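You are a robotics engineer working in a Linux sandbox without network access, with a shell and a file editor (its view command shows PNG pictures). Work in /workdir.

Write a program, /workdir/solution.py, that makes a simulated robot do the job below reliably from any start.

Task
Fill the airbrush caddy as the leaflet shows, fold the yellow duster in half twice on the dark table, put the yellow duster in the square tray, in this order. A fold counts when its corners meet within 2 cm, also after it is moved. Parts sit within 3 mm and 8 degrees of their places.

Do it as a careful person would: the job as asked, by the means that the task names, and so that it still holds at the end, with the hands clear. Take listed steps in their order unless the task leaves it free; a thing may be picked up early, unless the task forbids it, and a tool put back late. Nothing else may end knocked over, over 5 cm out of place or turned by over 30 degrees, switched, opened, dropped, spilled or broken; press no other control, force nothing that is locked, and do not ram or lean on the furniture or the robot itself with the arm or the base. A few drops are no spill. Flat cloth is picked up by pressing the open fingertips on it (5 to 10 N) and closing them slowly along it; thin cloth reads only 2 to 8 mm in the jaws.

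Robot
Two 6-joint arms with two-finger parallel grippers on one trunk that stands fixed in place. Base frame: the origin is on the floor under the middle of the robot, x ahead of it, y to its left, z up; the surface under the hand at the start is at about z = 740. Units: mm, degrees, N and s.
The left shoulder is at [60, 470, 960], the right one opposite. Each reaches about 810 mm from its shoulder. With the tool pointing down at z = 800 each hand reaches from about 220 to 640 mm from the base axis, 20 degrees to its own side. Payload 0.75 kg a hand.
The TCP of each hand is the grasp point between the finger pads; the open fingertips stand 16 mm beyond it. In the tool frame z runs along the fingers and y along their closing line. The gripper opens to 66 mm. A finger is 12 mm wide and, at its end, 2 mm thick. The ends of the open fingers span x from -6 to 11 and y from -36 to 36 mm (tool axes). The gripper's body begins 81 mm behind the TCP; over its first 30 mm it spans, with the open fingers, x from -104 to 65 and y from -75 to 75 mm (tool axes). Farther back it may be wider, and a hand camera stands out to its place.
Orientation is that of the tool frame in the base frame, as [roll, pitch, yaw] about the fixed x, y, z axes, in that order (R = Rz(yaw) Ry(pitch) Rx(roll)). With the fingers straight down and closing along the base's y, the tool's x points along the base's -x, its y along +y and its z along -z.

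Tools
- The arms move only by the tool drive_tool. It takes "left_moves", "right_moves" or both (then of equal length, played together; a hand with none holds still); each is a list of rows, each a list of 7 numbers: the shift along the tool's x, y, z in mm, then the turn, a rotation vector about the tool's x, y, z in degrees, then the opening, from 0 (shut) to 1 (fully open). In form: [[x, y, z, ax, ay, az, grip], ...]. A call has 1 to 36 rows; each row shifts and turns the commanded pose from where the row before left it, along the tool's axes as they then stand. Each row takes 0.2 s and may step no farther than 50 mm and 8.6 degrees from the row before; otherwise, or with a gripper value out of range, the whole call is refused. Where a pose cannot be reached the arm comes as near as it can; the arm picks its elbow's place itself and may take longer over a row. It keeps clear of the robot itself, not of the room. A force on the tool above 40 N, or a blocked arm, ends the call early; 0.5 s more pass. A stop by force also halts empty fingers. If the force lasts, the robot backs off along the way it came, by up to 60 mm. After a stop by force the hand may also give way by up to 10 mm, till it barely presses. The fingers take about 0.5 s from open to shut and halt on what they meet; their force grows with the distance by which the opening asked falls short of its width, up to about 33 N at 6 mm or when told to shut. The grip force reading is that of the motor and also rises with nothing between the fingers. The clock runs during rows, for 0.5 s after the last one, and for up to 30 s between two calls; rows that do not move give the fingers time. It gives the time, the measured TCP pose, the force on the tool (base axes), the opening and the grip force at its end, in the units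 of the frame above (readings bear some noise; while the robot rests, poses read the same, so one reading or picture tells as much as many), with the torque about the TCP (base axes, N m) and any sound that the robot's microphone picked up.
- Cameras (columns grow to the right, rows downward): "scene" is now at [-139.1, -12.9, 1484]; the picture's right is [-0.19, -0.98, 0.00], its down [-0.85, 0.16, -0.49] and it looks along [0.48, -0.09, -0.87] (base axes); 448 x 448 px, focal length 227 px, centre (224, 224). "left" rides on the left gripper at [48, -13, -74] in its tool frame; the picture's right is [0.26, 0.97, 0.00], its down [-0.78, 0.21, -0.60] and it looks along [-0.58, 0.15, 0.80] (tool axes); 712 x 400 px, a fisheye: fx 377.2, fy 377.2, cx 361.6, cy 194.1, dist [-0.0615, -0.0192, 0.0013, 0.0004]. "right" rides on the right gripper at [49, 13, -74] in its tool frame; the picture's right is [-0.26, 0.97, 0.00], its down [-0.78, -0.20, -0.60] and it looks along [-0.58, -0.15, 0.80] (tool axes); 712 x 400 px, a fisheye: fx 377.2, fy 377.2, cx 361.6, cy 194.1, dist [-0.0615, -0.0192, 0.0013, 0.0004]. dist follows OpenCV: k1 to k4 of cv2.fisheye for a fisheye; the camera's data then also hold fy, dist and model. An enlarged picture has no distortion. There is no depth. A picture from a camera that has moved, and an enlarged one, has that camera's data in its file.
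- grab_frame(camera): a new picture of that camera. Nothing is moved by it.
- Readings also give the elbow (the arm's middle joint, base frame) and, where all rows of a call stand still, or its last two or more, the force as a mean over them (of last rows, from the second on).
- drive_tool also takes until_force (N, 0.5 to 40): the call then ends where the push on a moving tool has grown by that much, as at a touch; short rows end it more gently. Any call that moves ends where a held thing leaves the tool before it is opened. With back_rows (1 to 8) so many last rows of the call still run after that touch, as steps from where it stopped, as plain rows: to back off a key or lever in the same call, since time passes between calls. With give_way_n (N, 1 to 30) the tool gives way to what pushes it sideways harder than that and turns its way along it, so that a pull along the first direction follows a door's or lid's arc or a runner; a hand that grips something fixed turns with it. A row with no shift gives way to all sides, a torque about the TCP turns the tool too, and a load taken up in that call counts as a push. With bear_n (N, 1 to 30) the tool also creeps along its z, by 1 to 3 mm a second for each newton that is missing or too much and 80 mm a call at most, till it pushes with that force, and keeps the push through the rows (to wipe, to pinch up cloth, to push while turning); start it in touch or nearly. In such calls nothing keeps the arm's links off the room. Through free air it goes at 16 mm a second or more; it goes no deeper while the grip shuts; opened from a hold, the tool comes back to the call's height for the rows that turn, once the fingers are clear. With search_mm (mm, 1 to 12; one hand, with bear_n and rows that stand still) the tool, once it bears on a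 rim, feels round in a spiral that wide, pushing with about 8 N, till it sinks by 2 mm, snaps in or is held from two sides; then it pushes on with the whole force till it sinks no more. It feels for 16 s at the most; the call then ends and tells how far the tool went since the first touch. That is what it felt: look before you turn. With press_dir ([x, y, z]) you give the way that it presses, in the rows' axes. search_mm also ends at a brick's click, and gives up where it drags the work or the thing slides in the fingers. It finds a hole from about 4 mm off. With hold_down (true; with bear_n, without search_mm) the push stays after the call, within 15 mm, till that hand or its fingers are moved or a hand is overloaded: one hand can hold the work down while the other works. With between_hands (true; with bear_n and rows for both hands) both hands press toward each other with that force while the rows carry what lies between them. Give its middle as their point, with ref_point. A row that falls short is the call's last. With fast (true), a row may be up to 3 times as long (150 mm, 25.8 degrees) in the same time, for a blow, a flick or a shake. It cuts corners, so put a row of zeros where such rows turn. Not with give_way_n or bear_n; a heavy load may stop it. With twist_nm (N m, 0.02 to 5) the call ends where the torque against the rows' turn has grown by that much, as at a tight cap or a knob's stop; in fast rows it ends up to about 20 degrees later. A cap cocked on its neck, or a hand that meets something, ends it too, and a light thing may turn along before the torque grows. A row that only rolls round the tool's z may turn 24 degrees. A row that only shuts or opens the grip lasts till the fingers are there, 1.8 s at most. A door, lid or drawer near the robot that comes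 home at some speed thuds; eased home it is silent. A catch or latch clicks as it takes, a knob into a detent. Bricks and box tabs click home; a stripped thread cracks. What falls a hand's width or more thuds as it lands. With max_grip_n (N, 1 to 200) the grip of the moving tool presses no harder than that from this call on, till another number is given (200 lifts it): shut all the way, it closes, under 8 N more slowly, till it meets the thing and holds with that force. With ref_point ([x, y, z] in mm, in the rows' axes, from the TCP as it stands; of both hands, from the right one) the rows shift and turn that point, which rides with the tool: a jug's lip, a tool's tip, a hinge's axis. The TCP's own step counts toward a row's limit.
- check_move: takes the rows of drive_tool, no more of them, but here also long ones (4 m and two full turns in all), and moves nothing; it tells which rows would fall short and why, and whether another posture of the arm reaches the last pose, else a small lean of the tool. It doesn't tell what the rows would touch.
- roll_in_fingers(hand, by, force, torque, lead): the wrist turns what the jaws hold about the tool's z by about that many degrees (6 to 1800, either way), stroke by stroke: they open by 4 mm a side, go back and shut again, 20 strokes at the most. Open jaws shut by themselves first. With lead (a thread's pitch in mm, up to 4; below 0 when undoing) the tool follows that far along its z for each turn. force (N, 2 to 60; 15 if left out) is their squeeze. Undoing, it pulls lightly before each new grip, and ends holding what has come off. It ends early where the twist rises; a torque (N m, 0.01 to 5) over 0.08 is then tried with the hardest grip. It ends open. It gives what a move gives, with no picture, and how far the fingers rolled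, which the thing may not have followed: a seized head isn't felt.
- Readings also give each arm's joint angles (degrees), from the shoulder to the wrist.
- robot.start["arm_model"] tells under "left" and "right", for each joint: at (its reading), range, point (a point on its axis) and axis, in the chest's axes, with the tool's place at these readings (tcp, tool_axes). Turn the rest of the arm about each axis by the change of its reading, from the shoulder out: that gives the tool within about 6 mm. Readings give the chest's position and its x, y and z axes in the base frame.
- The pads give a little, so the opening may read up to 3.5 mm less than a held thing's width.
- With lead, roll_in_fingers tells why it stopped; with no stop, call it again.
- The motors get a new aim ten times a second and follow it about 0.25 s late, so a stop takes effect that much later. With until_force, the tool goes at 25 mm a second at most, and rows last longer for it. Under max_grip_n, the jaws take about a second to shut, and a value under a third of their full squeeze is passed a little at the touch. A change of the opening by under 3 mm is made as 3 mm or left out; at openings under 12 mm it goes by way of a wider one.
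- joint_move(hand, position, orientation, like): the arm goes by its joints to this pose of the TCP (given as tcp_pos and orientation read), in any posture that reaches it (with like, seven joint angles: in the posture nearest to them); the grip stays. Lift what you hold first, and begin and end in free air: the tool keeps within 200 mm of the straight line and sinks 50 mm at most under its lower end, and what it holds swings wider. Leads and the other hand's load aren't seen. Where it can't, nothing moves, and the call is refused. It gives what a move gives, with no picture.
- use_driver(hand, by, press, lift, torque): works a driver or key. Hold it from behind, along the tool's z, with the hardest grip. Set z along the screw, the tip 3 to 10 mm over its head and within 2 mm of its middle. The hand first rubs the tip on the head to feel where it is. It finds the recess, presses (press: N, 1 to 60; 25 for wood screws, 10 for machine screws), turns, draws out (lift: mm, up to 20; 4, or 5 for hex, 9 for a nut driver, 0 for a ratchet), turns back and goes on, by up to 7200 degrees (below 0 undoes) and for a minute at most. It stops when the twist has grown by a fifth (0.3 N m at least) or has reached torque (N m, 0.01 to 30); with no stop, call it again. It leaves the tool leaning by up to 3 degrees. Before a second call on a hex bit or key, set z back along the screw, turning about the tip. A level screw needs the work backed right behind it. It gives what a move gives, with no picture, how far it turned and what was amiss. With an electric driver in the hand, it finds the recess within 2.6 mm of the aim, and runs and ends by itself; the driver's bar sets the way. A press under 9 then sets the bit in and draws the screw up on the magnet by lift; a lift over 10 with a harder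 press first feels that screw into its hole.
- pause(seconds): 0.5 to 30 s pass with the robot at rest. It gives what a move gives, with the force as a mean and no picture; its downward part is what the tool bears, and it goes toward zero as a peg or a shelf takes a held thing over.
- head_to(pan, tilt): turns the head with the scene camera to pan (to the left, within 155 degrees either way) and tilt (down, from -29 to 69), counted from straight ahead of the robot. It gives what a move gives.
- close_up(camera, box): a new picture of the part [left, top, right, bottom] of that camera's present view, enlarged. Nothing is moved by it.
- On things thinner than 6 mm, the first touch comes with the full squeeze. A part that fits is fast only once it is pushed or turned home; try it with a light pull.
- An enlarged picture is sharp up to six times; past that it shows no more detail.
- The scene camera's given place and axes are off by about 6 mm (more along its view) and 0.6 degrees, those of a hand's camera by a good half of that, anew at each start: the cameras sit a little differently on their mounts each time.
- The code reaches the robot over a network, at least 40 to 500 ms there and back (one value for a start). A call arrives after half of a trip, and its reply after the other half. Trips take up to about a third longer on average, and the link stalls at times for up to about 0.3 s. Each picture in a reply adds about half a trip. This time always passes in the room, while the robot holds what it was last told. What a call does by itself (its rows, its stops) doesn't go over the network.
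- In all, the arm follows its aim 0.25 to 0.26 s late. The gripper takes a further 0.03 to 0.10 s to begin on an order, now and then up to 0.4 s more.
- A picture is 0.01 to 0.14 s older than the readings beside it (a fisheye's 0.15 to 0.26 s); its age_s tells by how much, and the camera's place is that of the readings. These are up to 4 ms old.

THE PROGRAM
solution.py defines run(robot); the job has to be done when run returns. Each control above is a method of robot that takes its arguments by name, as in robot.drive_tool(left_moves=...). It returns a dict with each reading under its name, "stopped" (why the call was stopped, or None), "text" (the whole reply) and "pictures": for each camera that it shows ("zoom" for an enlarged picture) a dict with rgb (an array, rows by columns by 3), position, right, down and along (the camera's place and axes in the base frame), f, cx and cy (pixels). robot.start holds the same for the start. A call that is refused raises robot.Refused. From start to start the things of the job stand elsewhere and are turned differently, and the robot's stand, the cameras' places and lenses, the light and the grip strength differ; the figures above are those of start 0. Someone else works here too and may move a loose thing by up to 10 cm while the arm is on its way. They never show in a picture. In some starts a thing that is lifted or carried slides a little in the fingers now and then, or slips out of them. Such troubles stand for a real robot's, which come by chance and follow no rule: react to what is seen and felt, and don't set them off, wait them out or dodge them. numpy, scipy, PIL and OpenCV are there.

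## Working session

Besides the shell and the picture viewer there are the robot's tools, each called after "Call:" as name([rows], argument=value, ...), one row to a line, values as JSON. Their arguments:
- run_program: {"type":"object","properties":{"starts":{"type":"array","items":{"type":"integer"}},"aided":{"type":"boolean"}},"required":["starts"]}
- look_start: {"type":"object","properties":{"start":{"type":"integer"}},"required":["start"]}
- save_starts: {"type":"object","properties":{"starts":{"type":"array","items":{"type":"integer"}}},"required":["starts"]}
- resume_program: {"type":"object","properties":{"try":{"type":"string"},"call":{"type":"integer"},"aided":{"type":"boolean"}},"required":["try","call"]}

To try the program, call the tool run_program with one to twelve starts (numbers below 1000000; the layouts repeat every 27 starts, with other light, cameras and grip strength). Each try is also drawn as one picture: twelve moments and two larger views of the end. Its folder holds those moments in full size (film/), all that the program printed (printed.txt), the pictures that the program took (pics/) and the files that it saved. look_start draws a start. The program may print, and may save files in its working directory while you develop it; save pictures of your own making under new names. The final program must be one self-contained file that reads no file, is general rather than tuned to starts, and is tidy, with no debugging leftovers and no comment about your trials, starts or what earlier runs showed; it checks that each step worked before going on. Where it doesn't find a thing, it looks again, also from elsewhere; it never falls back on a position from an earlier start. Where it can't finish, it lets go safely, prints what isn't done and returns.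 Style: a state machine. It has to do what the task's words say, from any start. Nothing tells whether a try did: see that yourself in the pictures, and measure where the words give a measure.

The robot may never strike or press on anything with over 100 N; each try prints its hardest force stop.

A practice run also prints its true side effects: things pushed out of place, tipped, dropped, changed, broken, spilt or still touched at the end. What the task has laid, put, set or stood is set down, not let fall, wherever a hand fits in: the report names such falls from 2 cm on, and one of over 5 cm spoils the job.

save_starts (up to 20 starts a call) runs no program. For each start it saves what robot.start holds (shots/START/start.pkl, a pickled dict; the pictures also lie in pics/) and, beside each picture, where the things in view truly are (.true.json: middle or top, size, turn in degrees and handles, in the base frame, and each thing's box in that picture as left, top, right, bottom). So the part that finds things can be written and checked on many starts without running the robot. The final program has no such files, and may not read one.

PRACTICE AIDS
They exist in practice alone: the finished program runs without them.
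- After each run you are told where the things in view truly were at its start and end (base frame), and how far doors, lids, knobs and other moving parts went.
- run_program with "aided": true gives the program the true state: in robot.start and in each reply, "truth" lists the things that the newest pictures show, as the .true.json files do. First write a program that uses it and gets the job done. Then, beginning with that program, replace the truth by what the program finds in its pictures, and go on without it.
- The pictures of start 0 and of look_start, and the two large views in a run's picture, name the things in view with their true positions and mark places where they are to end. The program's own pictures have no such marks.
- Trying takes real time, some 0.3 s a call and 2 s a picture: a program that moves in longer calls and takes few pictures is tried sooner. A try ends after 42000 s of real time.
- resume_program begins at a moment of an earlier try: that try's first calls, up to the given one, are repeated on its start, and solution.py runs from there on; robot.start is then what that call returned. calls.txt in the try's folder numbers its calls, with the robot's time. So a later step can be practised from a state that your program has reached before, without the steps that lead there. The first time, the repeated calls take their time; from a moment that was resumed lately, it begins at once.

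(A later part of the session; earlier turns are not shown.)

```bash
cd /workdir; cat src/40_arm.py
```

```text
# -------------------------------------------------------------------- arms

class Trouble(Exception):
    """A step did not work as planned."""


class Link:
    """The robot's controls and its newest readings."""

    def __init__(self, robot):
        self.robot, self.readings = robot, robot.start

    def call(self, control, **arguments):
        try:
            reply = getattr(self.robot, control)(**arguments)
        except self.robot.Refused as refusal:
            raise Trouble(f'{control} was refused: {refusal}') from refusal
        if 'left_tcp_pos' in reply:
            self.readings = reply
        return reply


def hinge(axis, degrees):
    """Rotations about one base axis, for any array of angles."""
    cross = np.cross(np.eye(3), axis)
    radians = np.asarray(degrees)[..., None, None] * RAD
    return np.eye(3) + np.sin(radians) * cross + (1 - np.cos(radians)) * cross @ cross


class Chain:
    """An arm's kinematics as its motors read them. Works on stacks of poses and of joint angles."""
    UPPER_ARM, FOREARM, HAND = np.array([59.55, 0, 300]), 300.0, 199.74

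    def __init__(self, side):
        self.side, self.shoulder = side, np.array([60, 470 * side, 960.0])

    def forward(self, q):
        q = np.moveaxis(q, -1, 0)
        upper = hinge(Z, -self.side * q[0]) @ hinge(Y, q[1])
        fore = upper @ hinge(Y, q[2])
        tool = fore @ hinge(Z, -self.side * q[3]) @ hinge(Y, q[4]) @ hinge(Z, -self.side * q[5])
        T = np.tile(np.eye(4), q.shape[1:] + (1, 1))
        T[..., :3, :3] = tool
        T[..., :3, 3] = self.shoulder + upper @ self.UPPER_ARM + fore[..., 2] * self.FOREARM + tool[..., 2] * self.HAND
        return T

    def joints(self, T):
        """Joint angles with the elbow up; the elbow is straight where the pose is out of reach."""
        x, y, z = np.moveaxis(T[..., :3, 3] - T[..., :3, 2] * self.HAND - self.shoulder, -1, 0)
        upper, crook = norm(self.UPPER_ARM), np.arctan2(self.UPPER_ARM[0], self.UPPER_ARM[2])
        cosine = (x * x + y * y + z * z - upper ** 2 - self.FOREARM ** 2) / (2 * upper * self.FOREARM)
        bend = np.arccos(np.clip(cosine, -1, 1))
        lift = np.arctan2(np.hypot(x, y), z) - np.arctan2(self.FOREARM * np.sin(bend), upper + self.FOREARM * np.cos(bend))
        swivel = np.arctan2(y, x)
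        wrist = hinge(Y, -(lift + bend) / RAD) @ hinge(Z, -swivel / RAD) @ T[..., :3, :3]
        return np.stack([-self.side * swivel, lift - crook, bend + crook,
                         -self.side * np.arctan2(wrist[..., 1, 2], wrist[..., 0, 2]),
                         np.arccos(np.clip(wrist[..., 2, 2], -1, 1)),
                         -self.side * np.arctan2(wrist[..., 2, 1], -wrist[..., 2, 0])], -1) / RAD


class Calibration:
    """A Kalman filter for how the true hand and its camera lie off the readings."""
    OFFSET, SAG, BASE, MOUNT, LOCAL = slice(0, 6), slice(6, 12), slice(12, 18), slice(18, 24), slice(24, 30)
    LOCAL_DOUBT = spread(1.5, 0.3)

    def __init__(self, chain, mount):
        self.chain, self.mount, self.state = chain, mount, np.zeros(30)
        self.doubt = block_diag(np.eye(6) * 2.0 ** 2, np.eye(6) * 0.6 ** 2, spread([7, 7, 3], [0.25, 0.25, 0.7]),
                                spread([2.2, 2.2, 5.5], 0.35, mount[:3, :3]), self.LOCAL_DOUBT)

    def bend(self, q, state):
        """What the true joint angles have over the read ones: offsets, and sag under the arm's weight."""
        _, upper, elbow, roll, pitch, _ = np.moveaxis(q * RAD, -1, 0)
        fore = upper + elbow
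        loads = [0 * fore, 0.6 * (np.sin(upper + 0.2) + np.sin(fore)), np.sin(fore),
                 np.sin(fore) * np.sin(roll) * np.sin(pitch),
                 np.cos(fore) * np.sin(pitch) + np.sin(fore) * np.cos(roll) * np.cos(pitch), 0 * fore]
        return state[self.OFFSET] + state[self.SAG] * np.stack(loads, -1)

    def base(self, state):
        shoulder = pose(position=self.chain.shoulder)
        return twisted(shoulder, state[self.BASE]) @ inverse(shoulder)

    def tool(self, q, state=None):
        state = self.state if state is None else state
        return twisted(self.base(state) @ self.chain.forward(q + self.bend(q, state)), state[self.LOCAL])

    def joints(self, T):
        true = self.chain.joints(inverse(self.base(self.state)) @ twisted(T, -self.state[self.LOCAL]))
        return true - self.bend(true - self.bend(true, self.state), self.state)

    def camera(self, q, state=None):
        state = self.state if state is None else state
        return self.tool(q, state) @ twisted(self.mount, state[self.MOUNT])

    def sensitivity(self, apparent):
        """How the state changes `apparent(state)`, a pose."""
        now = apparent(self.state)
        return np.array([twist_between(now, apparent(self.state + 0.01 * e)) / 0.01 for e in np.eye(30)]).T

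    def learn(self, H, doubt, twist, information):
        """Take in that a thing, expected with covariance `doubt`, was seen off by `twist`."""
        weight = np.linalg.inv(doubt)
        gain = self.doubt @ H.T @ weight
        self.state = self.state - gain @ twist
        self.doubt = self.doubt - gain @ (doubt - np.linalg.inv(weight + information)) @ gain.T

    def wander(self, travel):
        """The error that the joint model leaves changes as the arm moves."""
        keep = np.ones(30)
        keep[self.LOCAL] = np.exp(-travel / 400 - 0.002)
        self.state, self.doubt = self.state * keep, self.doubt * np.outer(keep, keep)
        self.doubt[self.LOCAL, self.LOCAL] += self.LOCAL_DOUBT * (1 - keep[-1] ** 2)


def eased(count):
    t = np.arange(1, count + 1) / count
    return t * t * (3 - 2 * t)


def row_count(A, B, pace):
    """How many rows an eased move takes at a share of the top speed."""
    twist = twist_between(A, B)
    return int(np.ceil(1 + 1.5 * max(norm(twist[:3]) / 45, norm(twist[3:]) / 8) / pace))


def straight(A, B, pace=0.6, count=None):
    twist = twist_between(A, B)
    return np.array([twisted(A, twist * t) for t in eased(count or row_count(A, B, pace))])


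class Arm:
    """One arm. Poses are true tool poses in the world; routes are lists of read joint angles."""
    LOWEST = np.array([-150, -90, 19, -160, 8, -172])
    HIGHEST = np.array([150, 68.5, 165, 160, 122, 172])
    STIFFNESS = 1.4     # N m per degree
    WIDEST, LEAST_STEP = 66.0, 0.025

    def __init__(self, link, name):
        self.link, self.name, self.side = link, name, 1 if name == 'left' else -1
        self.chain = Chain(self.side)
        self.lens = link.robot.start['pictures'][name]
        self.calibration = Calibration(self.chain, inverse(self.read_pose()) @ camera_pose(self.lens))
        self.calibrated, self.knows_duster, self.last_look = False, False, self.q
        # Friction: what each joint reads over its command after moving down (row 0) or up (row 1).
        self.lag = np.array([[0.3, 1.8, 1.1, 0.25, 0.15, 0.35], [-0.3, 0.2, 0.1, -0.25, -0.15, -0.35]])
        self.aim, self.aim_known = self.chain.forward(self.q - self.lag.mean(0)), False
        self.grip, self.held, self.parked = 1.0, None, False
        self.tones = np.float32([5.25, -0.04, 0])

    def read(self, key):
        return self.link.readings[f'{self.name}_{key}']

    def read_pose(self):
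        return pose(Rotation.from_euler('xyz', self.read('orientation'), degrees=True).as_matrix(), self.read('tcp_pos'))

    @property
    def q(self):
        coarse = np.delete(np.array(self.read('joint angles'), float), 2)
        fine = self.chain.joints(self.read_pose())
        return fine if abs(fine - coarse).max() < 2 else coarse

    @property
    def T(self):
        return self.calibration.tool(self.q)

    def uncertainty(self, T):
        """The standard deviation of the tool's place at a pose, in mm."""
        q = self.calibration.joints(T)
        H = self.calibration.sensitivity(lambda state: self.calibration.tool(q, state))[:3]
        return np.sqrt(np.linalg.eigvalsh(H @ self.calibration.doubt @ H.T)[-1])

    @property
    def opening(self):
        return self.read('opening')

    def margin(self, q):
        """Degrees to the nearest limit of each joint."""
        return np.minimum(q - self.LOWEST, self.HIGHEST - q)

    def route(self, poses):
        q = self.calibration.joints(poses)
        if self.margin(q).min() < -1.4 or abs(np.diff(np.vstack([self.q, q]), axis=0)).max() > 60:
            raise Trouble('a pose is out of reach')
        return q

    def aims(self, route, relax):
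        """Commanded poses that lead the joints along a route in spite of their friction.
        With `relax`, joints that have no way to go are commanded so that they stay well stuck."""
        lag, before, out = self.q - self.chain.joints(self.aim), self.q, []
        if relax:
            lag[2:] = self.lag.mean(0)[2:]
        for q in route:
            moving = abs(q - before) > self.LEAST_STEP
            lag = np.where(moving, self.lag[(q > before) * 1, np.arange(6)], lag)
            before = np.where(moving, q, before)
            out.append(self.chain.forward(before - lag))
        return out

    def learn_lag(self, before, route):
        """Update the friction estimate from where a free move ended."""
        lag = self.q - self.chain.joints(self.aim)
        steps = np.diff(np.vstack([before, route]), axis=0)
        for joint, asked in enumerate(steps.T):
            tail = np.cumsum(asked[::-1])
            if abs(tail).max() > self.LEAST_STEP:
                up = int(tail[np.argmax(abs(tail) > self.LEAST_STEP)] > 0)
                change = lag[joint] - self.lag[up, joint]
                self.lag[up, joint] += 0.6 * change
                self.lag[1 - up, joint] += 0.3 * change * (len(route) > 8)
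        middle, half = self.lag.mean(0), np.maximum((self.lag[0] - self.lag[1]) / 2, 0.02)
        self.lag = middle + np.outer((1, -1), half)

    def follow(self, route, opening=None, free=True, **options):
        return drive({self: route}, opening, free, **options)

    def move(self, T, opening=None, pace=0.6, free=True, **options):
        """Go straight to a pose."""
        return self.follow(self.route(straight(self.T, T, pace)), opening, free, **options)

    def miss(self, T, point):
        """How far a point of the tool is from where the pose T would put it."""
        return carry(T, point) - carry(self.T, point)

    def settle(self, T, point=(0, 0, 10), within=0.6, tries=3):
        """Correct the pose until a point of the tool is in its place."""
        if norm(twist_between(self.T, T)[3:]) > 1.5:
            self.move(T, pace=0.3)
        settle({self: carry(T, point)}, point, within, tries)

    def levers(self, q, point):
        """How a point of the tool moves for a degree of each joint."""
        places = [carry(self.calibration.tool(q + step), point) for step in np.vstack([np.zeros(6), np.eye(6) / 10])]
        return 10 * (places[1:] - places[0]).T

    def nudge(self, point, goal):
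        """A short route that takes a point of the tool to a goal; the wrist, which sticks, is left alone."""
        J = self.levers(self.q, point)[:, :3]
        step = np.r_[np.linalg.solve(J.T @ J + 0.3 * np.eye(3), J.T @ (goal - carry(self.T, point))), 0, 0, 0]
        return self.q + step * np.array([[0.5], [1]])

    def shoulder_step(self, point, goal):
        """The step of the two shoulder joints, which alone move smoothly, that takes a point of the tool to the height
        and bearing of a goal; and by how much it then falls short of the goal."""
        step, outward = np.zeros(6), unit((goal - self.chain.shoulder) * (1, 1, 0))
        for _ in range(2):
            *turns, short = np.linalg.solve(np.c_[self.levers(self.q + step, point)[:, :2], outward],
                                            goal - carry(self.calibration.tool(self.q + step), point))
            step[:2] += turns
        return step, short

    def line_up(self, point, goal, height):
        """Hold a point of the tool at a height over a goal, so that the shoulder's lift alone lowers it onto that."""
        for _ in range(7):
            (step, short), J = self.shoulder_step(point, goal), self.levers(self.q, point)
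            note('  line', short, step[0] * norm(J[:, 0]), carry(self.T, point)[2] - goal[2], self.q - self.chain.joints(self.aim))  # dev
            if abs(short) < 0.55 and abs(step[0]) * norm(J[:, 0]) < 0.4:
                return
            fixes = np.array([np.linalg.solve(J[:, [0, 1, joint]], goal - carry(self.T, point) - J @ step) for joint in (2, 3, 4)])
            joint = 2 + np.argmin(abs(fixes[:, 2]) * (3, 1.3, 1))
            away = np.zeros(6)
            if abs(short) >= 0.55:
                step[[0, 1, joint]] += np.clip(fixes[joint - 2], -3, 3)
                # A joint that sticks ends where it should only at the end of a brisk move.
                away[joint] = 1.3 * np.sign(J[2, joint])
            step[1] += height / J[2, 1]
            step[1] *= abs(step[1] * J[2, 1]) > 2
            self.follow(self.q + step + np.outer((1, 1, 0) if away.any() else (0,), away), relax=True)

    def jump(self, q):
        """Go by joint_move, which also tells the commanded pose anew."""
        aim = self.chain.forward(q - self.lag.mean(0))
        reply = self.link.call('joint_move', hand=self.name, position=aim[:3, 3].tolist(),
                               orientation=Rotation.from_matrix(aim[:3, :3]).as_euler('xyz', degrees=True).tolist(),
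                               like=np.insert(q, 2, 0).tolist())
        self.aim, self.aim_known = aim, not reply['stopped']

    def spring(self, force, T):
        """How far the soft joints must be asked beyond a pose to push with a force on what the tool touches there."""
        return force @ self.levers(self.calibration.joints(T), np.zeros(3)) / RAD / 1000 / self.STIFFNESS

    def check_hold(self, width):
        if self.opening < width - 6:
            name, self.held = self.held.name, None
            raise Trouble(f'the {name} has slipped from the fingers')

    def set_opening(self, opening, **options):
        self.follow([self.q], opening, False, **options)

    def look(self, points):
        """An enlarged picture of the hand camera that holds the points."""
        self.calibration.wander(abs(self.q - self.last_look) @ (8, 8, 6, 4, 4, 2))
        self.last_look = self.q
        T, lens = self.calibration.camera(self.q), self.lens
        local = carry(inverse(T), points)
        off_axis = np.minimum(np.arctan2(norm(local[:, :2]), local[:, 2]), 1.0)
        radius = off_axis * (1 + np.polyval([*lens['dist'][::-1], 0], off_axis ** 2))
        uv = unit(local[:, :2]) * radius[:, None] * lens['f'] + (lens['cx'], lens['cy'])
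        size = np.array(lens['rgb'].shape[1::-1])
        half = np.minimum(np.clip(np.ptp(uv, axis=0).max() / 2 + 6, 65, 260), size / 2)
        centre = np.clip((uv.min(0) + uv.max(0)) / 2, half, size - half)
        box = np.r_[centre - half, centre + half].astype(int).tolist()
        picture = self.link.call('close_up', camera=self.name, box=box)['pictures']['zoom']
        view = View(picture['rgb'], picture['f'], (picture['cx'], picture['cy']), T,
                    Thing('fingers', Fingers(self.opening), self.T))
        balance(view, self.tones)
        return view

    def observe(self, view, thing, others=(), least=0.5):
        """Find a thing near its expected pose, and learn about the arm from it. Gives the thing as seen, or None."""
        calibration, q = self.calibration, self.q
        seen_from_camera = inverse(view.T) @ thing.T
        H = calibration.sensitivity(lambda state: calibration.camera(q, state) @ seen_from_camera)
        doubt = H @ calibration.doubt @ H.T + thing.doubt
        found = search(thing, view, doubt, others)
        if found.found < least or found.count < 20:
            return None
        if surprise(thing.T, found.T, doubt) < 45:
            calibration.learn(H, doubt, twist_between(thing.T, found.T), found.information / 4)
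        correction = calibration.camera(q) @ inverse(view.T)
        view.T, view.hand = calibration.camera(q), view.hand.at(self.T)
        seen = thing.at(correction @ found.T)
        seen.doubt = np.linalg.inv(np.linalg.inv(thing.doubt) + found.information / 20) + spread(0.7, 0.7)
        return seen

    def find_fingertips(self):
        """Learn where the hand camera sits from the fingertips in its picture."""
        calibration, tips = self.calibration, Thing('fingertips', Fingertips(self.opening), np.eye(4))
        view = self.look(carry(self.T, [(x, y, 16) for x in (-25, 20) for y in (-55, 55)]))
        view.T, view.hand = twisted(calibration.mount, calibration.state[calibration.MOUNT]), None
        H = calibration.sensitivity(lambda state: twisted(calibration.mount, state[calibration.MOUNT]) @ inverse(view.T))
        doubt = H @ calibration.doubt @ H.T + spread(0.15, 0.2)
        found = search(tips, view, doubt)
        if found.found > 0.6:
            calibration.learn(H, doubt, twist_between(tips.T, found.T), found.information / 4)
        return found.found > 0.6


def drive(routes, opening=None, free=True, expect_stop=False, relax=False, **options):
    """Play routes of equal length for one or both arms. `opening` is one width or one for each row."""
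    arms = list(routes)
    link, before = arms[0].link, [arm.q for arm in arms]
    aims = [arm.aims(routes[arm], relax) for arm in arms]
    rows = [[] for _ in arms]
    for index, goals in enumerate(zip(*aims)):
        twists = [twist_between(arm.aim, goal) for arm, goal in zip(arms, goals)]
        pieces = int(max(max(norm(twist[:3]) / 49, norm(twist[3:]) / 8.5) for twist in twists)) + 1
        for arm, twist, moves in zip(arms, twists, rows):
            if opening is not None:
                arm.grip = float(np.clip(np.broadcast_to(opening, len(aims[0]))[index] / arm.WIDEST, 0, 1))
            for _ in range(pieces):
                moves.append([*(twist[:3] @ arm.aim[:3, :3] / pieces), *(twist[3:] @ arm.aim[:3, :3] / pieces), arm.grip])
                arm.aim = twisted(arm.aim, twist / pieces)
    for arm, moves in zip(arms, rows):
        moves.append([0, 0, 0, 0, 0, 0, arm.grip])
        arm.parked = False
    calls = np.array_split(np.array(rows), (len(rows[0]) + 35) // 36, axis=1)
    for call in calls:
        try:
            reply = link.call('drive_tool', **options, **{f'{arm.name}_moves': moves.tolist() for arm, moves in zip(arms, call)})
            short = max(map(float, re.findall(r'short by ([\d.]+) mm', reply['text'])), default=0)
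            stopped = reply['stopped'] or (short > 4 and 'a pose was not reached')
        except Trouble as refusal:
            stopped = str(refusal)
        if stopped:
            for arm in arms:
                arm.aim, arm.aim_known = arm.chain.forward(arm.q - arm.lag.mean(0)), False
            if expect_stop:
                return stopped
            raise Trouble(f'the move was stopped: {stopped}')
    if free:
        for arm, q in zip(arms, before):
            arm.learn_lag(q, routes[arm])
    return None


def settle(goals, point, within, tries, weights=(1, 1, 0.5)):
    """Correct one or both arms until a point of each tool is at its goal."""
    for _ in range(tries):
        routes = {arm: arm.nudge(point, goal) for arm, goal in goals.items()
                  if norm((goal - carry(arm.T, point)) * weights) >= within}
        if routes:
            drive(routes)
```

```bash
cd /workdir; cat src/80_job.py; cat dev/hooks.py; sed -n '/^def yellow_outline/,$p' src/35_scene.py
```

```text
# ----------------------------------------------------------------- the job

class Job:
    """The state machine. Each state is a method that gives the next state."""
    PARTS = ['airbrush', *KIT]
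    WORK_AREA = [np.array([500, y, BOARD_Z]) for y in (130, -250, 480)]

    def __init__(self, robot):
        self.link = Link(robot)
        self.head, self.arms = Head(self.link), [Arm(self.link, name) for name in ('left', 'right')]
        self.world = self.planner = self.view = None
        self.placed, self.failures, self.undone = [], Counter(), []

    def run(self, state):
        while state is not None:
            save_job(self, state.__name__)  # dev
            try:
                state = state()
            except Trouble as trouble:
                note('TROUBLE', state.__name__, trouble)  # dev
                state = self.after(trouble, state)
        if self.undone:
            print('Not done:', '; '.join(dict.fromkeys(self.undone)))

    @property
    def waiting(self):
        """The parts that still have to go in, in the leaflet's order."""
        return [name for name in self.PARTS if name not in self.placed and self.failures[name] < 7]

    def after(self, trouble, state):
        """Count a failure and choose the state that recovers from it."""
        if state == self.fill and self.waiting:
            self.failures[self.waiting[0]] += 1
            return self.free_hands
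        self.failures[state.__name__] += 1
        if self.failures[state.__name__] < 5:
            return self.free_hands if self.waiting else self.free_duster
        self.undone.append(str(trouble))
        return None if state == self.finish else self.finish

    def alone(self, arm):
        """Get one arm ready to work, with the other out of its way."""
        for other in self.arms:
            if other is not arm:
                park(self.world, other)
        if not arm.calibrated:
            calibrate(self.world, arm)
            if arm.side < 0 and self.world.duster is not None:
                calibrate_over_duster(self.world, arm)
        return arm

    def look_over(self, target):
        """A view of the scene camera with both hands out of it."""
        for arm in self.arms:
            park(self.world, arm)
        view = self.head.survey(target)
        balance(view, self.head.tones)
        return view

    def locate_caddy(self):
        for target in self.WORK_AREA:
            view = self.look_over(target)
            try:
                if self.world is not None and self.head.confirms(view, self.world):
                    return view
                caddy = self.head.level(view, find_caddy(view))
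            except Trouble:
                continue
            if self.world is None:
                self.world = World(caddy)
                self.planner = Planner(self.world, self.arms)
            self.world.set_caddy(caddy)
            for name in self.placed:
                self.world.parts[name] = self.world.parts[name].at(self.world.place(name))
            reference = board_tones(view, self.world)
            self.head.tones = view.balance = self.head.tones if reference is None else reference
            return view
        raise Trouble('the caddy is not found')

    def survey(self):
        """Find the caddy, the duster and every part that is not yet in its place."""
        view = self.locate_caddy()
        world = self.world
        try:
            world.duster = Cloth(view)
        except Trouble:
            world.duster = None
        loose = [name for name in self.PARTS if name not in self.placed]
        world.parts = {name: world.parts[name] for name in self.placed}
        for name in loose:
            part = Thing(name, shape_of(name), world.place(name))
            if self.failures[name] and merit_of(view, part, world.others() + [world.caddy]) > 0.85:
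                world.parts[name] = part
        world.parts.update(Finder(view, world).find([name for name in loose if name not in world.parts]))
        return self.seek if self.missing() else self.fill

    def missing(self):
        """The parts that are not found, or only faintly after a faint match has proved wrong."""
        parts, misled = self.world.parts, [name for name, _ in self.world.disproved]
        return [name for name in self.waiting if name not in parts or (name in misled and parts[name].merit < 0.85)]

    def seek(self):
        """Look for missing parts to both sides, then from above with a hand camera."""
        world, missing = self.world, self.missing()
        spots = carry(world.caddy.T, [(x, y, 0) for y in (0, -190, 190, -380) for x in (-190, -20)])
        for index, target in enumerate(self.WORK_AREA[1:] + list(spots)):
            if index < 2:
                view = self.look_over(target)
            else:
                arm = self.alone(self.arms[int(target[1] < -100)])
                hover(world, arm, target, 300)
                view = arm.look(frame_at(target, 130))
            for name, part in Finder(view, world).find(missing).items():
                if name not in world.parts or part.merit > world.parts[name].merit:
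                    world.parts[name] = part
            missing = [name for name in missing if name not in world.parts or world.parts[name].merit < 0.8]
            if not missing:
                break
        return self.fill

    def fill(self):
        """Take the next part one move nearer to its place."""
        if not self.waiting:
            return self.review
        name, world = self.waiting[0], self.world
        if name not in world.parts:
            raise Trouble(f'the {name} is not found')
        if not world.parts[name].plain or self.failures[name] >= 2:
            examine(world, self.alone(self.arms[int(world.parts[name].middle[1] < -120)]), name)
        move = self.planner.next_move(world.parts[name], self.failures[name])
        note('PLAN', name, move.arm.name, move.final, move.cost, move.width, move.pick[:3, 2], move.goal[:3, 3], move.arm.calibration.joints(move.pick), move.arm.calibration.joints(move.place))  # dev
        self.alone(move.arm)
        Handler(world, move).run()
        self.failures[name] += 0.5
        return self.recheck

    def tick_off(self, name):
        self.world.parts[name] = Thing(name, shape_of(name), self.world.place(name))
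        self.placed.append(name)

    def recheck(self):
        """Tick the next part off if it was last seen in its place, or near it and a closer look shows it there."""
        for name in self.waiting[:1]:
            part = self.world.parts.get(name)
            note('RESULT', name, part and np.array(self.world.error(part)), part and part.plain)  # dev
            if part is not None and self.world.error(part)[0] < 6:
                if (part.plain and self.world.fits(part)) or is_seated(self.world, self.alone(self.arms[0]), name):
                    self.tick_off(name)
        return self.fill

    def free_hands(self):
        """Put down what a hand still holds and draw it back."""
        for arm in self.arms:
            if arm.held is not None and arm.opening > 5:
                name = arm.held.name
                arm.move(clear_above(self.world, arm, arm.T, load_cloud(arm), least=5), pace=0.3, free=False)
                Handler(self.world, self.planner.rid(arm, self.failures[name] < 2.5 and not self.failures['free_hands'])).put()
            arm.held = None
            if not arm.parked and self.world is not None:
                withdraw(self.world, arm)
        self.failures['free_hands'] = 0
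        if self.world is not None:
            self.recheck()
        return self.survey

    def review(self):
        """See that every part is still in its place, and give those that were left out a second round."""
        view, world = self.locate_caddy(), self.world
        self.failures['review'] += 1
        if self.failures['review'] > 2:
            return self.see_duster
        for name in list(self.placed):
            merit = merit_of(view, world.parts[name], world.others(name) + [world.caddy])
            note('review', name, merit, np.array(world.parts[name].why))  # dev
            if merit < 0.72 and not is_seated(world, self.alone(self.arms[0]), name):
                self.placed.remove(name)
        for name in set(self.PARTS) - set(self.placed):
            self.failures[name] = min(self.failures[name], 3)
        return self.survey if self.waiting else self.see_duster

    def see_duster(self):
        """Find the duster and the tray, and tell by its outline what is to be done with it next."""
        world = self.world
        for shift in ((-130, -414, 0), (-130, -250, 0), (-100, -600, 0)):
            view = self.look_over(at_height(world.caddy.T[:3, 3] + shift, 0))
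            try:
                world.duster = duster = Cloth(view)
                if world.tray is None or norm(duster.middle - world.tray.middle) > 90:
                    world.tray = find_tray(view)
            except Trouble:
                continue
            seen(self, view)  # dev
            if duster.whole:
                break
        else:
            raise Trouble('the duster and the tray are not seen')
        if norm(duster.middle - world.tray.middle) < 45:
            return self.finish
        return {0: self.fold_once, 1: self.fold_again, 2: self.stow}.get(duster.folds, self.spread)

    def fold_once(self):
        for arm in self.arms[::-1]:
            if not arm.knows_duster:
                calibrate_over_duster(self.world, self.alone(arm))
        fold_once(self.world, *self.arms)
        return self.see_duster

    def fold_again(self):
        fold_again(self.world, *self.arms)
        return self.see_duster

    def stow(self):
        self.failures['stow'] += 1
        stow(self.world, *self.arms)
        return self.see_duster if self.failures['stow'] < 5 else self.finish

    def spread(self):
        self.undone.append('the duster is rumpled')
        return self.finish

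    def free_duster(self):
        """Lower the duster where a hand still holds it, let go and draw back."""
        for arm in self.arms:
            if not arm.parked:
                if 0.4 < arm.opening < 15 and tips(arm)[2] > TABLE_Z + 30:
                    arm.move(shifted(arm.T, Z * (TABLE_Z + 26 - tips(arm)[2])), pace=0.3, free=False)
        for arm in self.arms:
            if not arm.parked:
                arm.set_opening(44)
                withdraw(self.world, arm)
        return self.see_duster

    def finish(self):
        self.undone += [f'the {name} is not in the caddy' for name in self.PARTS if name not in self.placed]
        for arm in self.arms:
            if arm.held is None:
                park(self.world, arm)
        return None


def run(robot):
    job = Job(robot)
    job.run(job.survey)


# ======================================================== dev hooks
import pickle, time, os
np.set_printoptions(linewidth=200, suppress=True, precision=2)
_LOG = []
_state = {'n': 0, 'calls': 0, 'pics': 0, 't': 0}
def note(*a):
    with open('notes.txt', 'a') as f:
        print(f"[{_state['calls']} {_state['t']:.0f}s]", *[np.round(x, 2) if isinstance(x, (np.ndarray, float, list)) else x for x in a], file=f)
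def _overlay(view, thing, T, others, tag):
    im = (255 * (view.rgb[:, :, ::-1] / 255) ** .75).astype('u1').copy()
    for TT, col in ((thing.T, (255, 255, 0)), (T, (255, 0, 255))):
        p, _ = view.outline(thing.at(TT), others)
        for u, v in view.project(carry(TT, p))[::1 if TT is T else 3] - .5: cv2.circle(im, (int(u * 16), int(v * 16)), 18, col, -1, cv2.LINE_AA, 4)
    _state['n'] += 1; os.makedirs('ov', exist_ok=True); name = f"{_state['calls']:03d}_{_state['n']:03d}"
    cv2.putText(im, name + ' ' + tag, (5, 22), 0, .7, (0, 255, 0), 2); cv2.imwrite(f'ov/{name}.jpg', im)
_search = search
def search(thing, view, doubt, others=()):
    f = _search(thing, view, doubt, others)
    note('  search', thing.name, twist_between(thing.T, f.T), round(f.found, 2), f.count)
    _overlay(view, thing, f.T, others, f'{thing.name} {f.found:.2f}')
    return f
_call = Link.call
def _logged(self, control, **k):
    r = _call(self, control, **k); _state['calls'] += 1; _state['t'] = r.get('time_s', _state['t'])
    if r.get('stopped'): note('STOPPED', r['stopped'])
    if control == 'drive_tool': [note('TEXT', l[:200]) for l in r['text'].split('\n') if any(w in l for w in ('reach', 'heard', 'sound'))]
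    with open('calls.pkl', 'ab') as f: pickle.dump((control, k, dict(r)), f)
    return r
Link.call = _logged
def truth_things(reply):
    t = reply.get('truth') or []
    return {x['name']: x for x in (t['things'] if isinstance(t, dict) else t)}

_find = Finder.find
def _find_logged(self, names):
    t0 = time.process_time(); found = _find(self, names); v = self.view
    _state['n'] += 1; name = f"{_state['calls']:03d}_{_state['n']:03d}"; os.makedirs('ov', exist_ok=True)
    pickle.dump(dict(rgb=v.rgb, f=v.f, centre=v.centre, T=v.T, balance=v.balance, hand=v.hand and (v.hand.shape.half * 2 - 1, v.hand.T), caddy=self.world.caddy.T,
                     parts={n: p.T for n, p in self.world.parts.items()}, names=names), open(f'ov/{name}.pkl', 'wb'))
    im = (255 * (v.rgb[:, :, ::-1] / 255) ** .75).astype('u1').copy()
    for t in found.values():
        for u, w in v.project(carry(t.T, v.outline(t)[0])) - .5: cv2.circle(im, (int(u * 16), int(w * 16)), 14, (255, 0, 255), -1, cv2.LINE_AA, 4)
        rival = max([m for m, o in self.all if o.name == t.name and (norm(o.middle - t.middle) > 8 or angle(o.T[:3, 2], t.T[:3, 2]) > 30)] + [0])
        if len(names) < 3 or not t.plain or t.merit < .9 or rival > t.merit - .1:
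            note('  found', t.name, t.middle, t.T[:3, 2], round(t.merit, 2), np.array(t.why), 'rival', round(rival, 2))
    cv2.putText(im, name + ' find', (5, 22), 0, .7, (0, 255, 0), 2); cv2.imwrite(f'ov/{name}.jpg', im)
    note('FIND', len(found), 'of', len(names), str([n for n in names if n not in found]), round(time.process_time() - t0), 's')
    return found
Finder.find = _find_logged
def _freeze(o):
    for k in ('AIRBRUSH', 'CADDY', 'BOARD', 'TRAY'):
        if o is globals()[k]: return ('@', k)
    for k in KIT:
        if o is KIT[k][0]: return ('@kit', k)
    if isinstance(o, (Link, Planner)): return ('@' + type(o).__name__,)
    if globals().get(type(o).__name__) is type(o) and hasattr(o, '__dict__') and not isinstance(o, dict): return ('@obj', type(o).__name__, _freeze(o.__dict__))
    if type(o) is dict: return {k: _freeze(v) for k, v in o.items()}
    if type(o) is list: return [_freeze(v) for v in o]
    return o
def _thaw(o, link):
    if type(o) is tuple and o and isinstance(o[0], str) and o[0][0] == '@':
        if o[0] == '@': return globals()[o[1]]
        if o[0] == '@kit': return KIT[o[1]][0]
        if o[0] == '@Link': return link
        if o[0] == '@Planner': return None
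        x = object.__new__(globals()[o[1]]); x.__dict__.update(_thaw(o[2], link)); return x
    if type(o) is dict: return {k: _thaw(v, link) for k, v in o.items()}
    if type(o) is list: return [_thaw(v, link) for v in o]
    return o
def save_job(job, tag):
    os.makedirs('jobs', exist_ok=True); pickle.dump((_freeze(job), dict(_state)), open(f"jobs/{_state['calls']}.pkl", 'wb')); note('STATE', tag)
def load_job(robot, path):
    frozen, state = pickle.load(open(path, 'rb')); link = Link(robot); job = _thaw(frozen, link); _state.update(state)
    job.world.__dict__.pop('floors', 0); job.world.set_caddy(job.world.caddy.T); job.planner = Planner(job.world, job.arms); return job
def yellow_outline(view, low, high, height):
    """The outline of the largest yellow patch in a rectangle at one height, and its area."""
    flat, covered = view.from_above(low, high, height, 1)
    image = tones(cv2.GaussianBlur(flat, (0, 0), 0.8)) - view.balance
    mask = cv2.morphologyEx(np.uint8(Colours(image).yellowness * covered > 0.5), cv2.MORPH_OPEN, np.ones((3, 3), np.uint8))
    # The sheen on a fold is paler than the rest.
    mask |= cv2.morphologyEx(mask, cv2.MORPH_CLOSE, np.ones((15, 15), np.uint8)) & (image[..., 2] > 0.22) & (image[..., 0] > -0.1)
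    contours = cv2.findContours(mask, cv2.RETR_EXTERNAL, cv2.CHAIN_APPROX_NONE)[0]
    if not contours or max(map(cv2.contourArea, contours)) < 150:
        raise Trouble('the duster is not seen')
    contour = max(contours, key=cv2.contourArea)
    return np.c_[contour[:, 0, ::-1] + low, np.full(len(contour), height)], cv2.contourArea(contour)


def cloth_rim(view, near, reach=50):
    """The duster's outline round a place."""
    return yellow_outline(view, near[:2] - reach, near[:2] + reach, near[2])[0]


def cloth_corner(view, near, outward, reach=50):
    """The duster's corner that points outward, sought round a place."""
    rim, outward = cloth_rim(view, near, reach), unit(outward)
    along = rim @ outward
    corner = rim[along > along.max() - 1].mean(0) + outward
    if abs(corner - near).max() > reach - 3 or not view.visible(corner + np.outer((2, 4), outward), []).all():
        raise Trouble("the duster's corner is not seen")
    return corner


class Cloth:
    """The duster's outline and corners as a view shows them, taken to lie at one height."""

    def __init__(self, view, height=TABLE_Z + 1):
        rim, self.area = yellow_outline(view, (150, -800), (850, 700), height)
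        if self.area < 6000:
            raise Trouble('the duster is not seen')
        self.whole = view.covers(view.project(rim), 6).all()
        self.middle = rim.mean(0)
        self.outline = rim + unit(rim - self.middle) * 0.5
        self.heading = (cv2.minAreaRect(np.float32(rim[:, :2]))[2] + 45) % 90 - 45
        self.size = np.ptp(rim @ turn(Z * self.heading), axis=0)[:2]
        # Near right, far right, far left, near left.
        self.corners = np.array([self.outline[np.argmax(self.outline @ towards(self.heading + diagonal))]
                                 for diagonal in (-135, -45, 45, 135)])

    @property
    def folds(self):
        """How many folds the outline's size tells of; None where it fits no number."""
        for folds, size in enumerate(((262, 262), (262, 132), (135, 135))):
            if abs(self.size - size).max() < 30 and self.area > 0.8 * self.size.prod():
                return folds
        return None

    def edge_near(self, point, outward):
        """Where a line through a point leaves the duster."""
        offsets = self.outline - point
        along = offsets @ outward
        return point + outward * along[norm(offsets - np.outer(along, outward)) < 5].max(initial=-99)

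    def landmark(self):
        smooth = sum(np.roll(self.outline, k, 0) for k in range(-2, 3))[::4] / 5
        return Thing('duster', Flat(smooth - self.middle), pose(position=self.middle), spread([1.5, 1.5, 1], 0.3))


def find_tray(view):
    """The tray, as a light square on dark ground."""
    low, step, half = np.array([150, -800]), 4.0, 42
    flat, covered = view.from_above(low, (850, 700), TABLE_Z + 12, step)
    image = tones(flat) - view.balance
    light = np.clip(image[..., 0] - 2 * abs(image[..., 2] - 0.12) + 0.25, 0, 0.4) / 0.4
    cells = np.dstack(np.meshgrid(*[np.arange(-half, half + 1) * step] * 2, [0], indexing='ij'))
    best = (-1, None)
    for heading in range(-45, 45, 5):
        out = abs(cells @ turn(Z * heading)).max(-1)
        inside, border = np.float32(out < 92), np.float32((out > 108) & (out < 120))
        score = (cv2.filter2D(np.float32(light * covered), -1, inside / inside.sum())
                 - cv2.filter2D(np.float32(np.where(covered, light, 0.7)), -1, border / border.sum()))
        cell = np.unravel_index(score.argmax(), score.shape)
        if score[cell] > best[0]:
            best = (score[cell], pose(turn(Z * heading), (*(low + np.array(cell) * step), TABLE_Z)))
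    note('tray match', best[0], best[1][:3, 3])  # dev
    if best[0] < 0.5:
        raise Trouble('the tray is not seen')
    tray = Thing('tray', TRAY, best[1])
    found = search(tray, view, spread([4, 4, 0.3], [0.1, 0.1, 2]))
    return tray.at(found.T) if found.found > 0.5 else tray
```

```bash
cd /workdir; grep -n "BOARD_Z\|TABLE_Z" src/10_geometry.py src/20_shapes.py | head -20; sed -n '/^class Tray/,/^class [A-Z][a-z]*[^y]/p' src/20_shapes.py | head -60; sed -n '/^class World/,/^def posture_cost/p' src/50_plan.py | head -130
```

```text
src/20_shapes.py:7:TABLE_Z = 740.0
src/20_shapes.py:8:BOARD_Z = 750.0
class Tray:
    """The square tray, with its origin under its middle."""
    HALF, RIM, FLOOR = 100.0, 22.0, 4.0
    middle, reach = Z * 11, 142

    def __init__(self):
        self.outside = Block((-self.HALF, -self.HALF, 0), (self.HALF, self.HALF, self.RIM))
        self.hollow = Block((4 - self.HALF, 4 - self.HALF, self.FLOOR), (self.HALF - 4, self.HALF - 4, 500))

    def distance(self, points):
        return np.maximum(self.outside.distance(points), -self.hollow.distance(points))

    def edges(self, eye, step):
        return self.outside.edges(eye, step)


CADDY, TRAY = Caddy(), Tray()
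BOARD = Block((-170, -150, -10), (170, 150, 0))
BOARD_FROM_CADDY = pose(position=(-91, 0, 0))


class Fingers:
class World:
    """What is known of the table and the things on it."""

    def __init__(self, caddy):
        self.parts, self.duster, self.tray = {}, None, None
        self.disproved = []     # names and places of matches that a closer look did not bear out
        self.set_caddy(caddy)

    def set_caddy(self, caddy):
        self.caddy = Thing('caddy', CADDY, caddy, spread(0.15, 0.08))
        self.board = Thing('board', BOARD, caddy @ BOARD_FROM_CADDY)
        self.table = Thing('table', Block((-2000, -2000, 0), (2000, 2000, TABLE_Z)), np.eye(4))
        self.table_edge, self.board_edge = caddy[0, 3] - 297, caddy[1, 3] - 151
        # The hands stay off the wall behind the caddy, the leaflet stand beside it and the robot's own base.
        self.walls = [Thing('wall', Block((175, -2000, -10), (900, 2000, 900)), caddy),
                      Thing('leaflet', Block((0, -640, -20), (200, -155, 305)), caddy @ pose(turn(Y * 22), (14, 0, -10))),
                      Thing('robot', Block((-500, -2000, 0), (176, 2000, 890)), np.eye(4))]

    @property
    def floors(self):
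        """What things may stand on."""
        return [self.table, self.board, self.caddy] + ([self.tray] if self.tray else [])

    def place(self, name):
        """The pose of a part when it is in the caddy."""
        if name == 'airbrush':
            return self.caddy.T @ Caddy.GROOVE
        return self.caddy.T @ pose(position=(*KIT[name][2], Caddy.FLOOR))

    def error(self, part):
        """Distance and angle of a part from its place."""
        placed = part.at(self.place(part.name))
        return norm(part.middle - placed.middle), apart(part, placed)

    def fits(self, part):
        off, turned = self.error(part)
        return off < 2.7 and turned < 6

    def reachable(self, points):
        """Whether points are over the open table tops."""
        x, y, _ = np.moveaxis(carry(inverse(self.caddy.T), points), -1, 0)
        return (x > -300) & (x < np.where(y > -165, 170, 25))

    def others(self, name=None):
        return [part for part in self.parts.values() if part.name != name]

    def clearance(self, poses, cloud, skip=None, off_walls=0):
        """Least distance of a cloud in the tool frame from everything, for each pose.
        The fingertips may come three times as near to what things stand on."""
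        points = (cloud @ np.swapaxes(poses[:, :3, :3], 1, 2) + poses[:, None, :3, 3]).reshape(-1, 3)
        gap = np.full(len(points), 40.0)
        low = np.flatnonzero(points[:, 2] < TABLE_Z + 130)
        for thing in self.floors:
            gap[low] = np.minimum(gap[low], thing.distance(points[low]))
        gap *= np.tile(np.where(abs(cloud[:, 2] - Fingers.TIP + 4) < 7, 3, 1), len(poses))
        for thing in self.others(skip):
            near = low[((points[low] - thing.middle) ** 2).sum(1) < (thing.shape.reach + 30) ** 2]
            gap[near] = np.minimum(gap[near], thing.distance(points[near]))
        for thing in self.walls:
            gap[thing.distance(points) < off_walls] = -1
        return gap.reshape(len(poses), -1).min(1)

    def has_room(self, part):
        """Whether a part would lie flat at its pose, with room round it."""
        points = carry(part.T, part.shape.surface(8)[0])
        on_board = self.board.distance(points * (1, 1, 0) + Z * (BOARD_Z - 5)) < 0
        return on_board.all() == on_board.any() and all(other.distance(points).min() > 14 for other in self.others(part.name) + [self.caddy])

    def free_spots(self, skip):
        """Roomy places on the board, or failing that on the duster, to put a part down for a new grip."""
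        grid = np.stack(np.meshgrid(np.arange(-140, 0, 20), np.arange(-120, 121, 20), 0), -1).reshape(-1, 3)
        spots = [(point, 0) for point in carry(self.board.T, grid)]
        if self.duster is not None:
            middle = self.duster.middle
            spots += [(middle + (x, y, 0), 3) for x in range(-90, 91, 30) for y in range(-90, 91, 30)]
        points = np.array([point for point, _ in spots])
        room = np.min([thing.distance(points + 15 * Z) for thing in self.others(skip) + [self.caddy]], 0)
        chosen = []
        for index in np.argsort([extra * 30 - min(gap, 70) for gap, (_, extra) in zip(room, spots)]):
            if room[index] > 32 and all(norm(points[index] - other) > 75 for other, _ in chosen):
                chosen.append(spots[index])
        return chosen


PLAY = 8.0      # how much wider than a part the fingers open
PAD = np.array([3.5, 0, Fingers.TIP - 3.7])     # the point of the pads that a part's axis runs through
HAND_CAMERA = np.array([48.0, 0, -74])
OVER_GROOVE = 3.7       # the fingertips are on the caddy before the airbrush is at the bottom of its groove


def hand_cloud(arm, opening):
    return np.vstack([Fingers(opening).points(), hand_points(arm.side)])


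def load_cloud(arm, opening=0):
    """Points on a hand and on what it holds."""
    cloud = hand_cloud(arm, max(arm.opening, opening))
    return cloud if arm.held is None else np.vstack([cloud, carry(arm.held.T, arm.held.shape.surface(9)[0])])


class Holds:
    """The ways to hold a part, or only a given one: tool poses in its frame, widths and costs."""

    def __init__(self, shape, only=None):
        self.spins = np.array([pose(turn(Z * spin)) for spin in range(0, 1 if shape is AIRBRUSH else 360, 10)])
        if only:
            self.T, self.width, self.cost = only[0][None], np.array([only[1]]), np.zeros(1)
            return
        if shape is AIRBRUSH:
            leans, rolls = range(40, 141, 10), range(0, 360, 10)
            grips = [(BARREL_AXIS, 6.3, height, extra) for height, extra in ((-11, 0), (2, 0.3), (-28, 1.5), (36, 2))]
            grips.append((shifted(VALVE_AXIS, -Z * 1.6), 5.5, 20, 2.5))      # to roll it over from its other side
            options = [(grip, roll, side * lean) for grip in grips[:4] for roll in rolls for lean in leans for side in (1, -1)]
            options += [(grips[4], roll, lean) for roll in (-90, 90) for lean in range(-180, 180, 4)]
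        else:
            shoulder = shape.z[shape.r > shape.radius - 0.3].max()
            grips = [(np.eye(4), shape.radius, shoulder - below, extra) for below, extra in ((8, 0), (4, 0.5), (14, 0.3))]
            if shape.height > shoulder + 15:
                grips.append((np.eye(4), 8.2, shoulder + 10, 3))
            leans = (0, 8, 16, 24, 32, 38, 43, 47, 51, 55, 60, 67, 78, 90)
            options = [(grip, 0, lean) for grip in grips for lean in sorted({*leans, *np.negative(leans)})]
        T = np.array([axis @ pose(pointing(roll, lean), Z * height) @ pose(position=-PAD)
                      for (axis, _, height, _), roll, lean in options])
        width, cost = np.array([(2 * grip[1], grip[3]) for grip, _, _ in options]).T
        clouds = {w: np.vstack([Fingers(w + PLAY).points(), hand_points(1), hand_points(-1)]) for w in set(width)}
        free = np.array([shape.distance(carry(tool, clouds[w])).min() > 2 for tool, w in zip(T, width)])
        if shape is not AIRBRUSH and shape.height < 35:
            # Seen from straight above, a short part does not show how it leans.
            sight = unit(T[:, :3, :3] @ HAND_CAMERA + T[:, :3, 3] - shape.middle)
            cost = cost + 2.5 * np.clip((sight[:, 2] - np.cos(20 * RAD)) / 0.04, 0, 1)
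```

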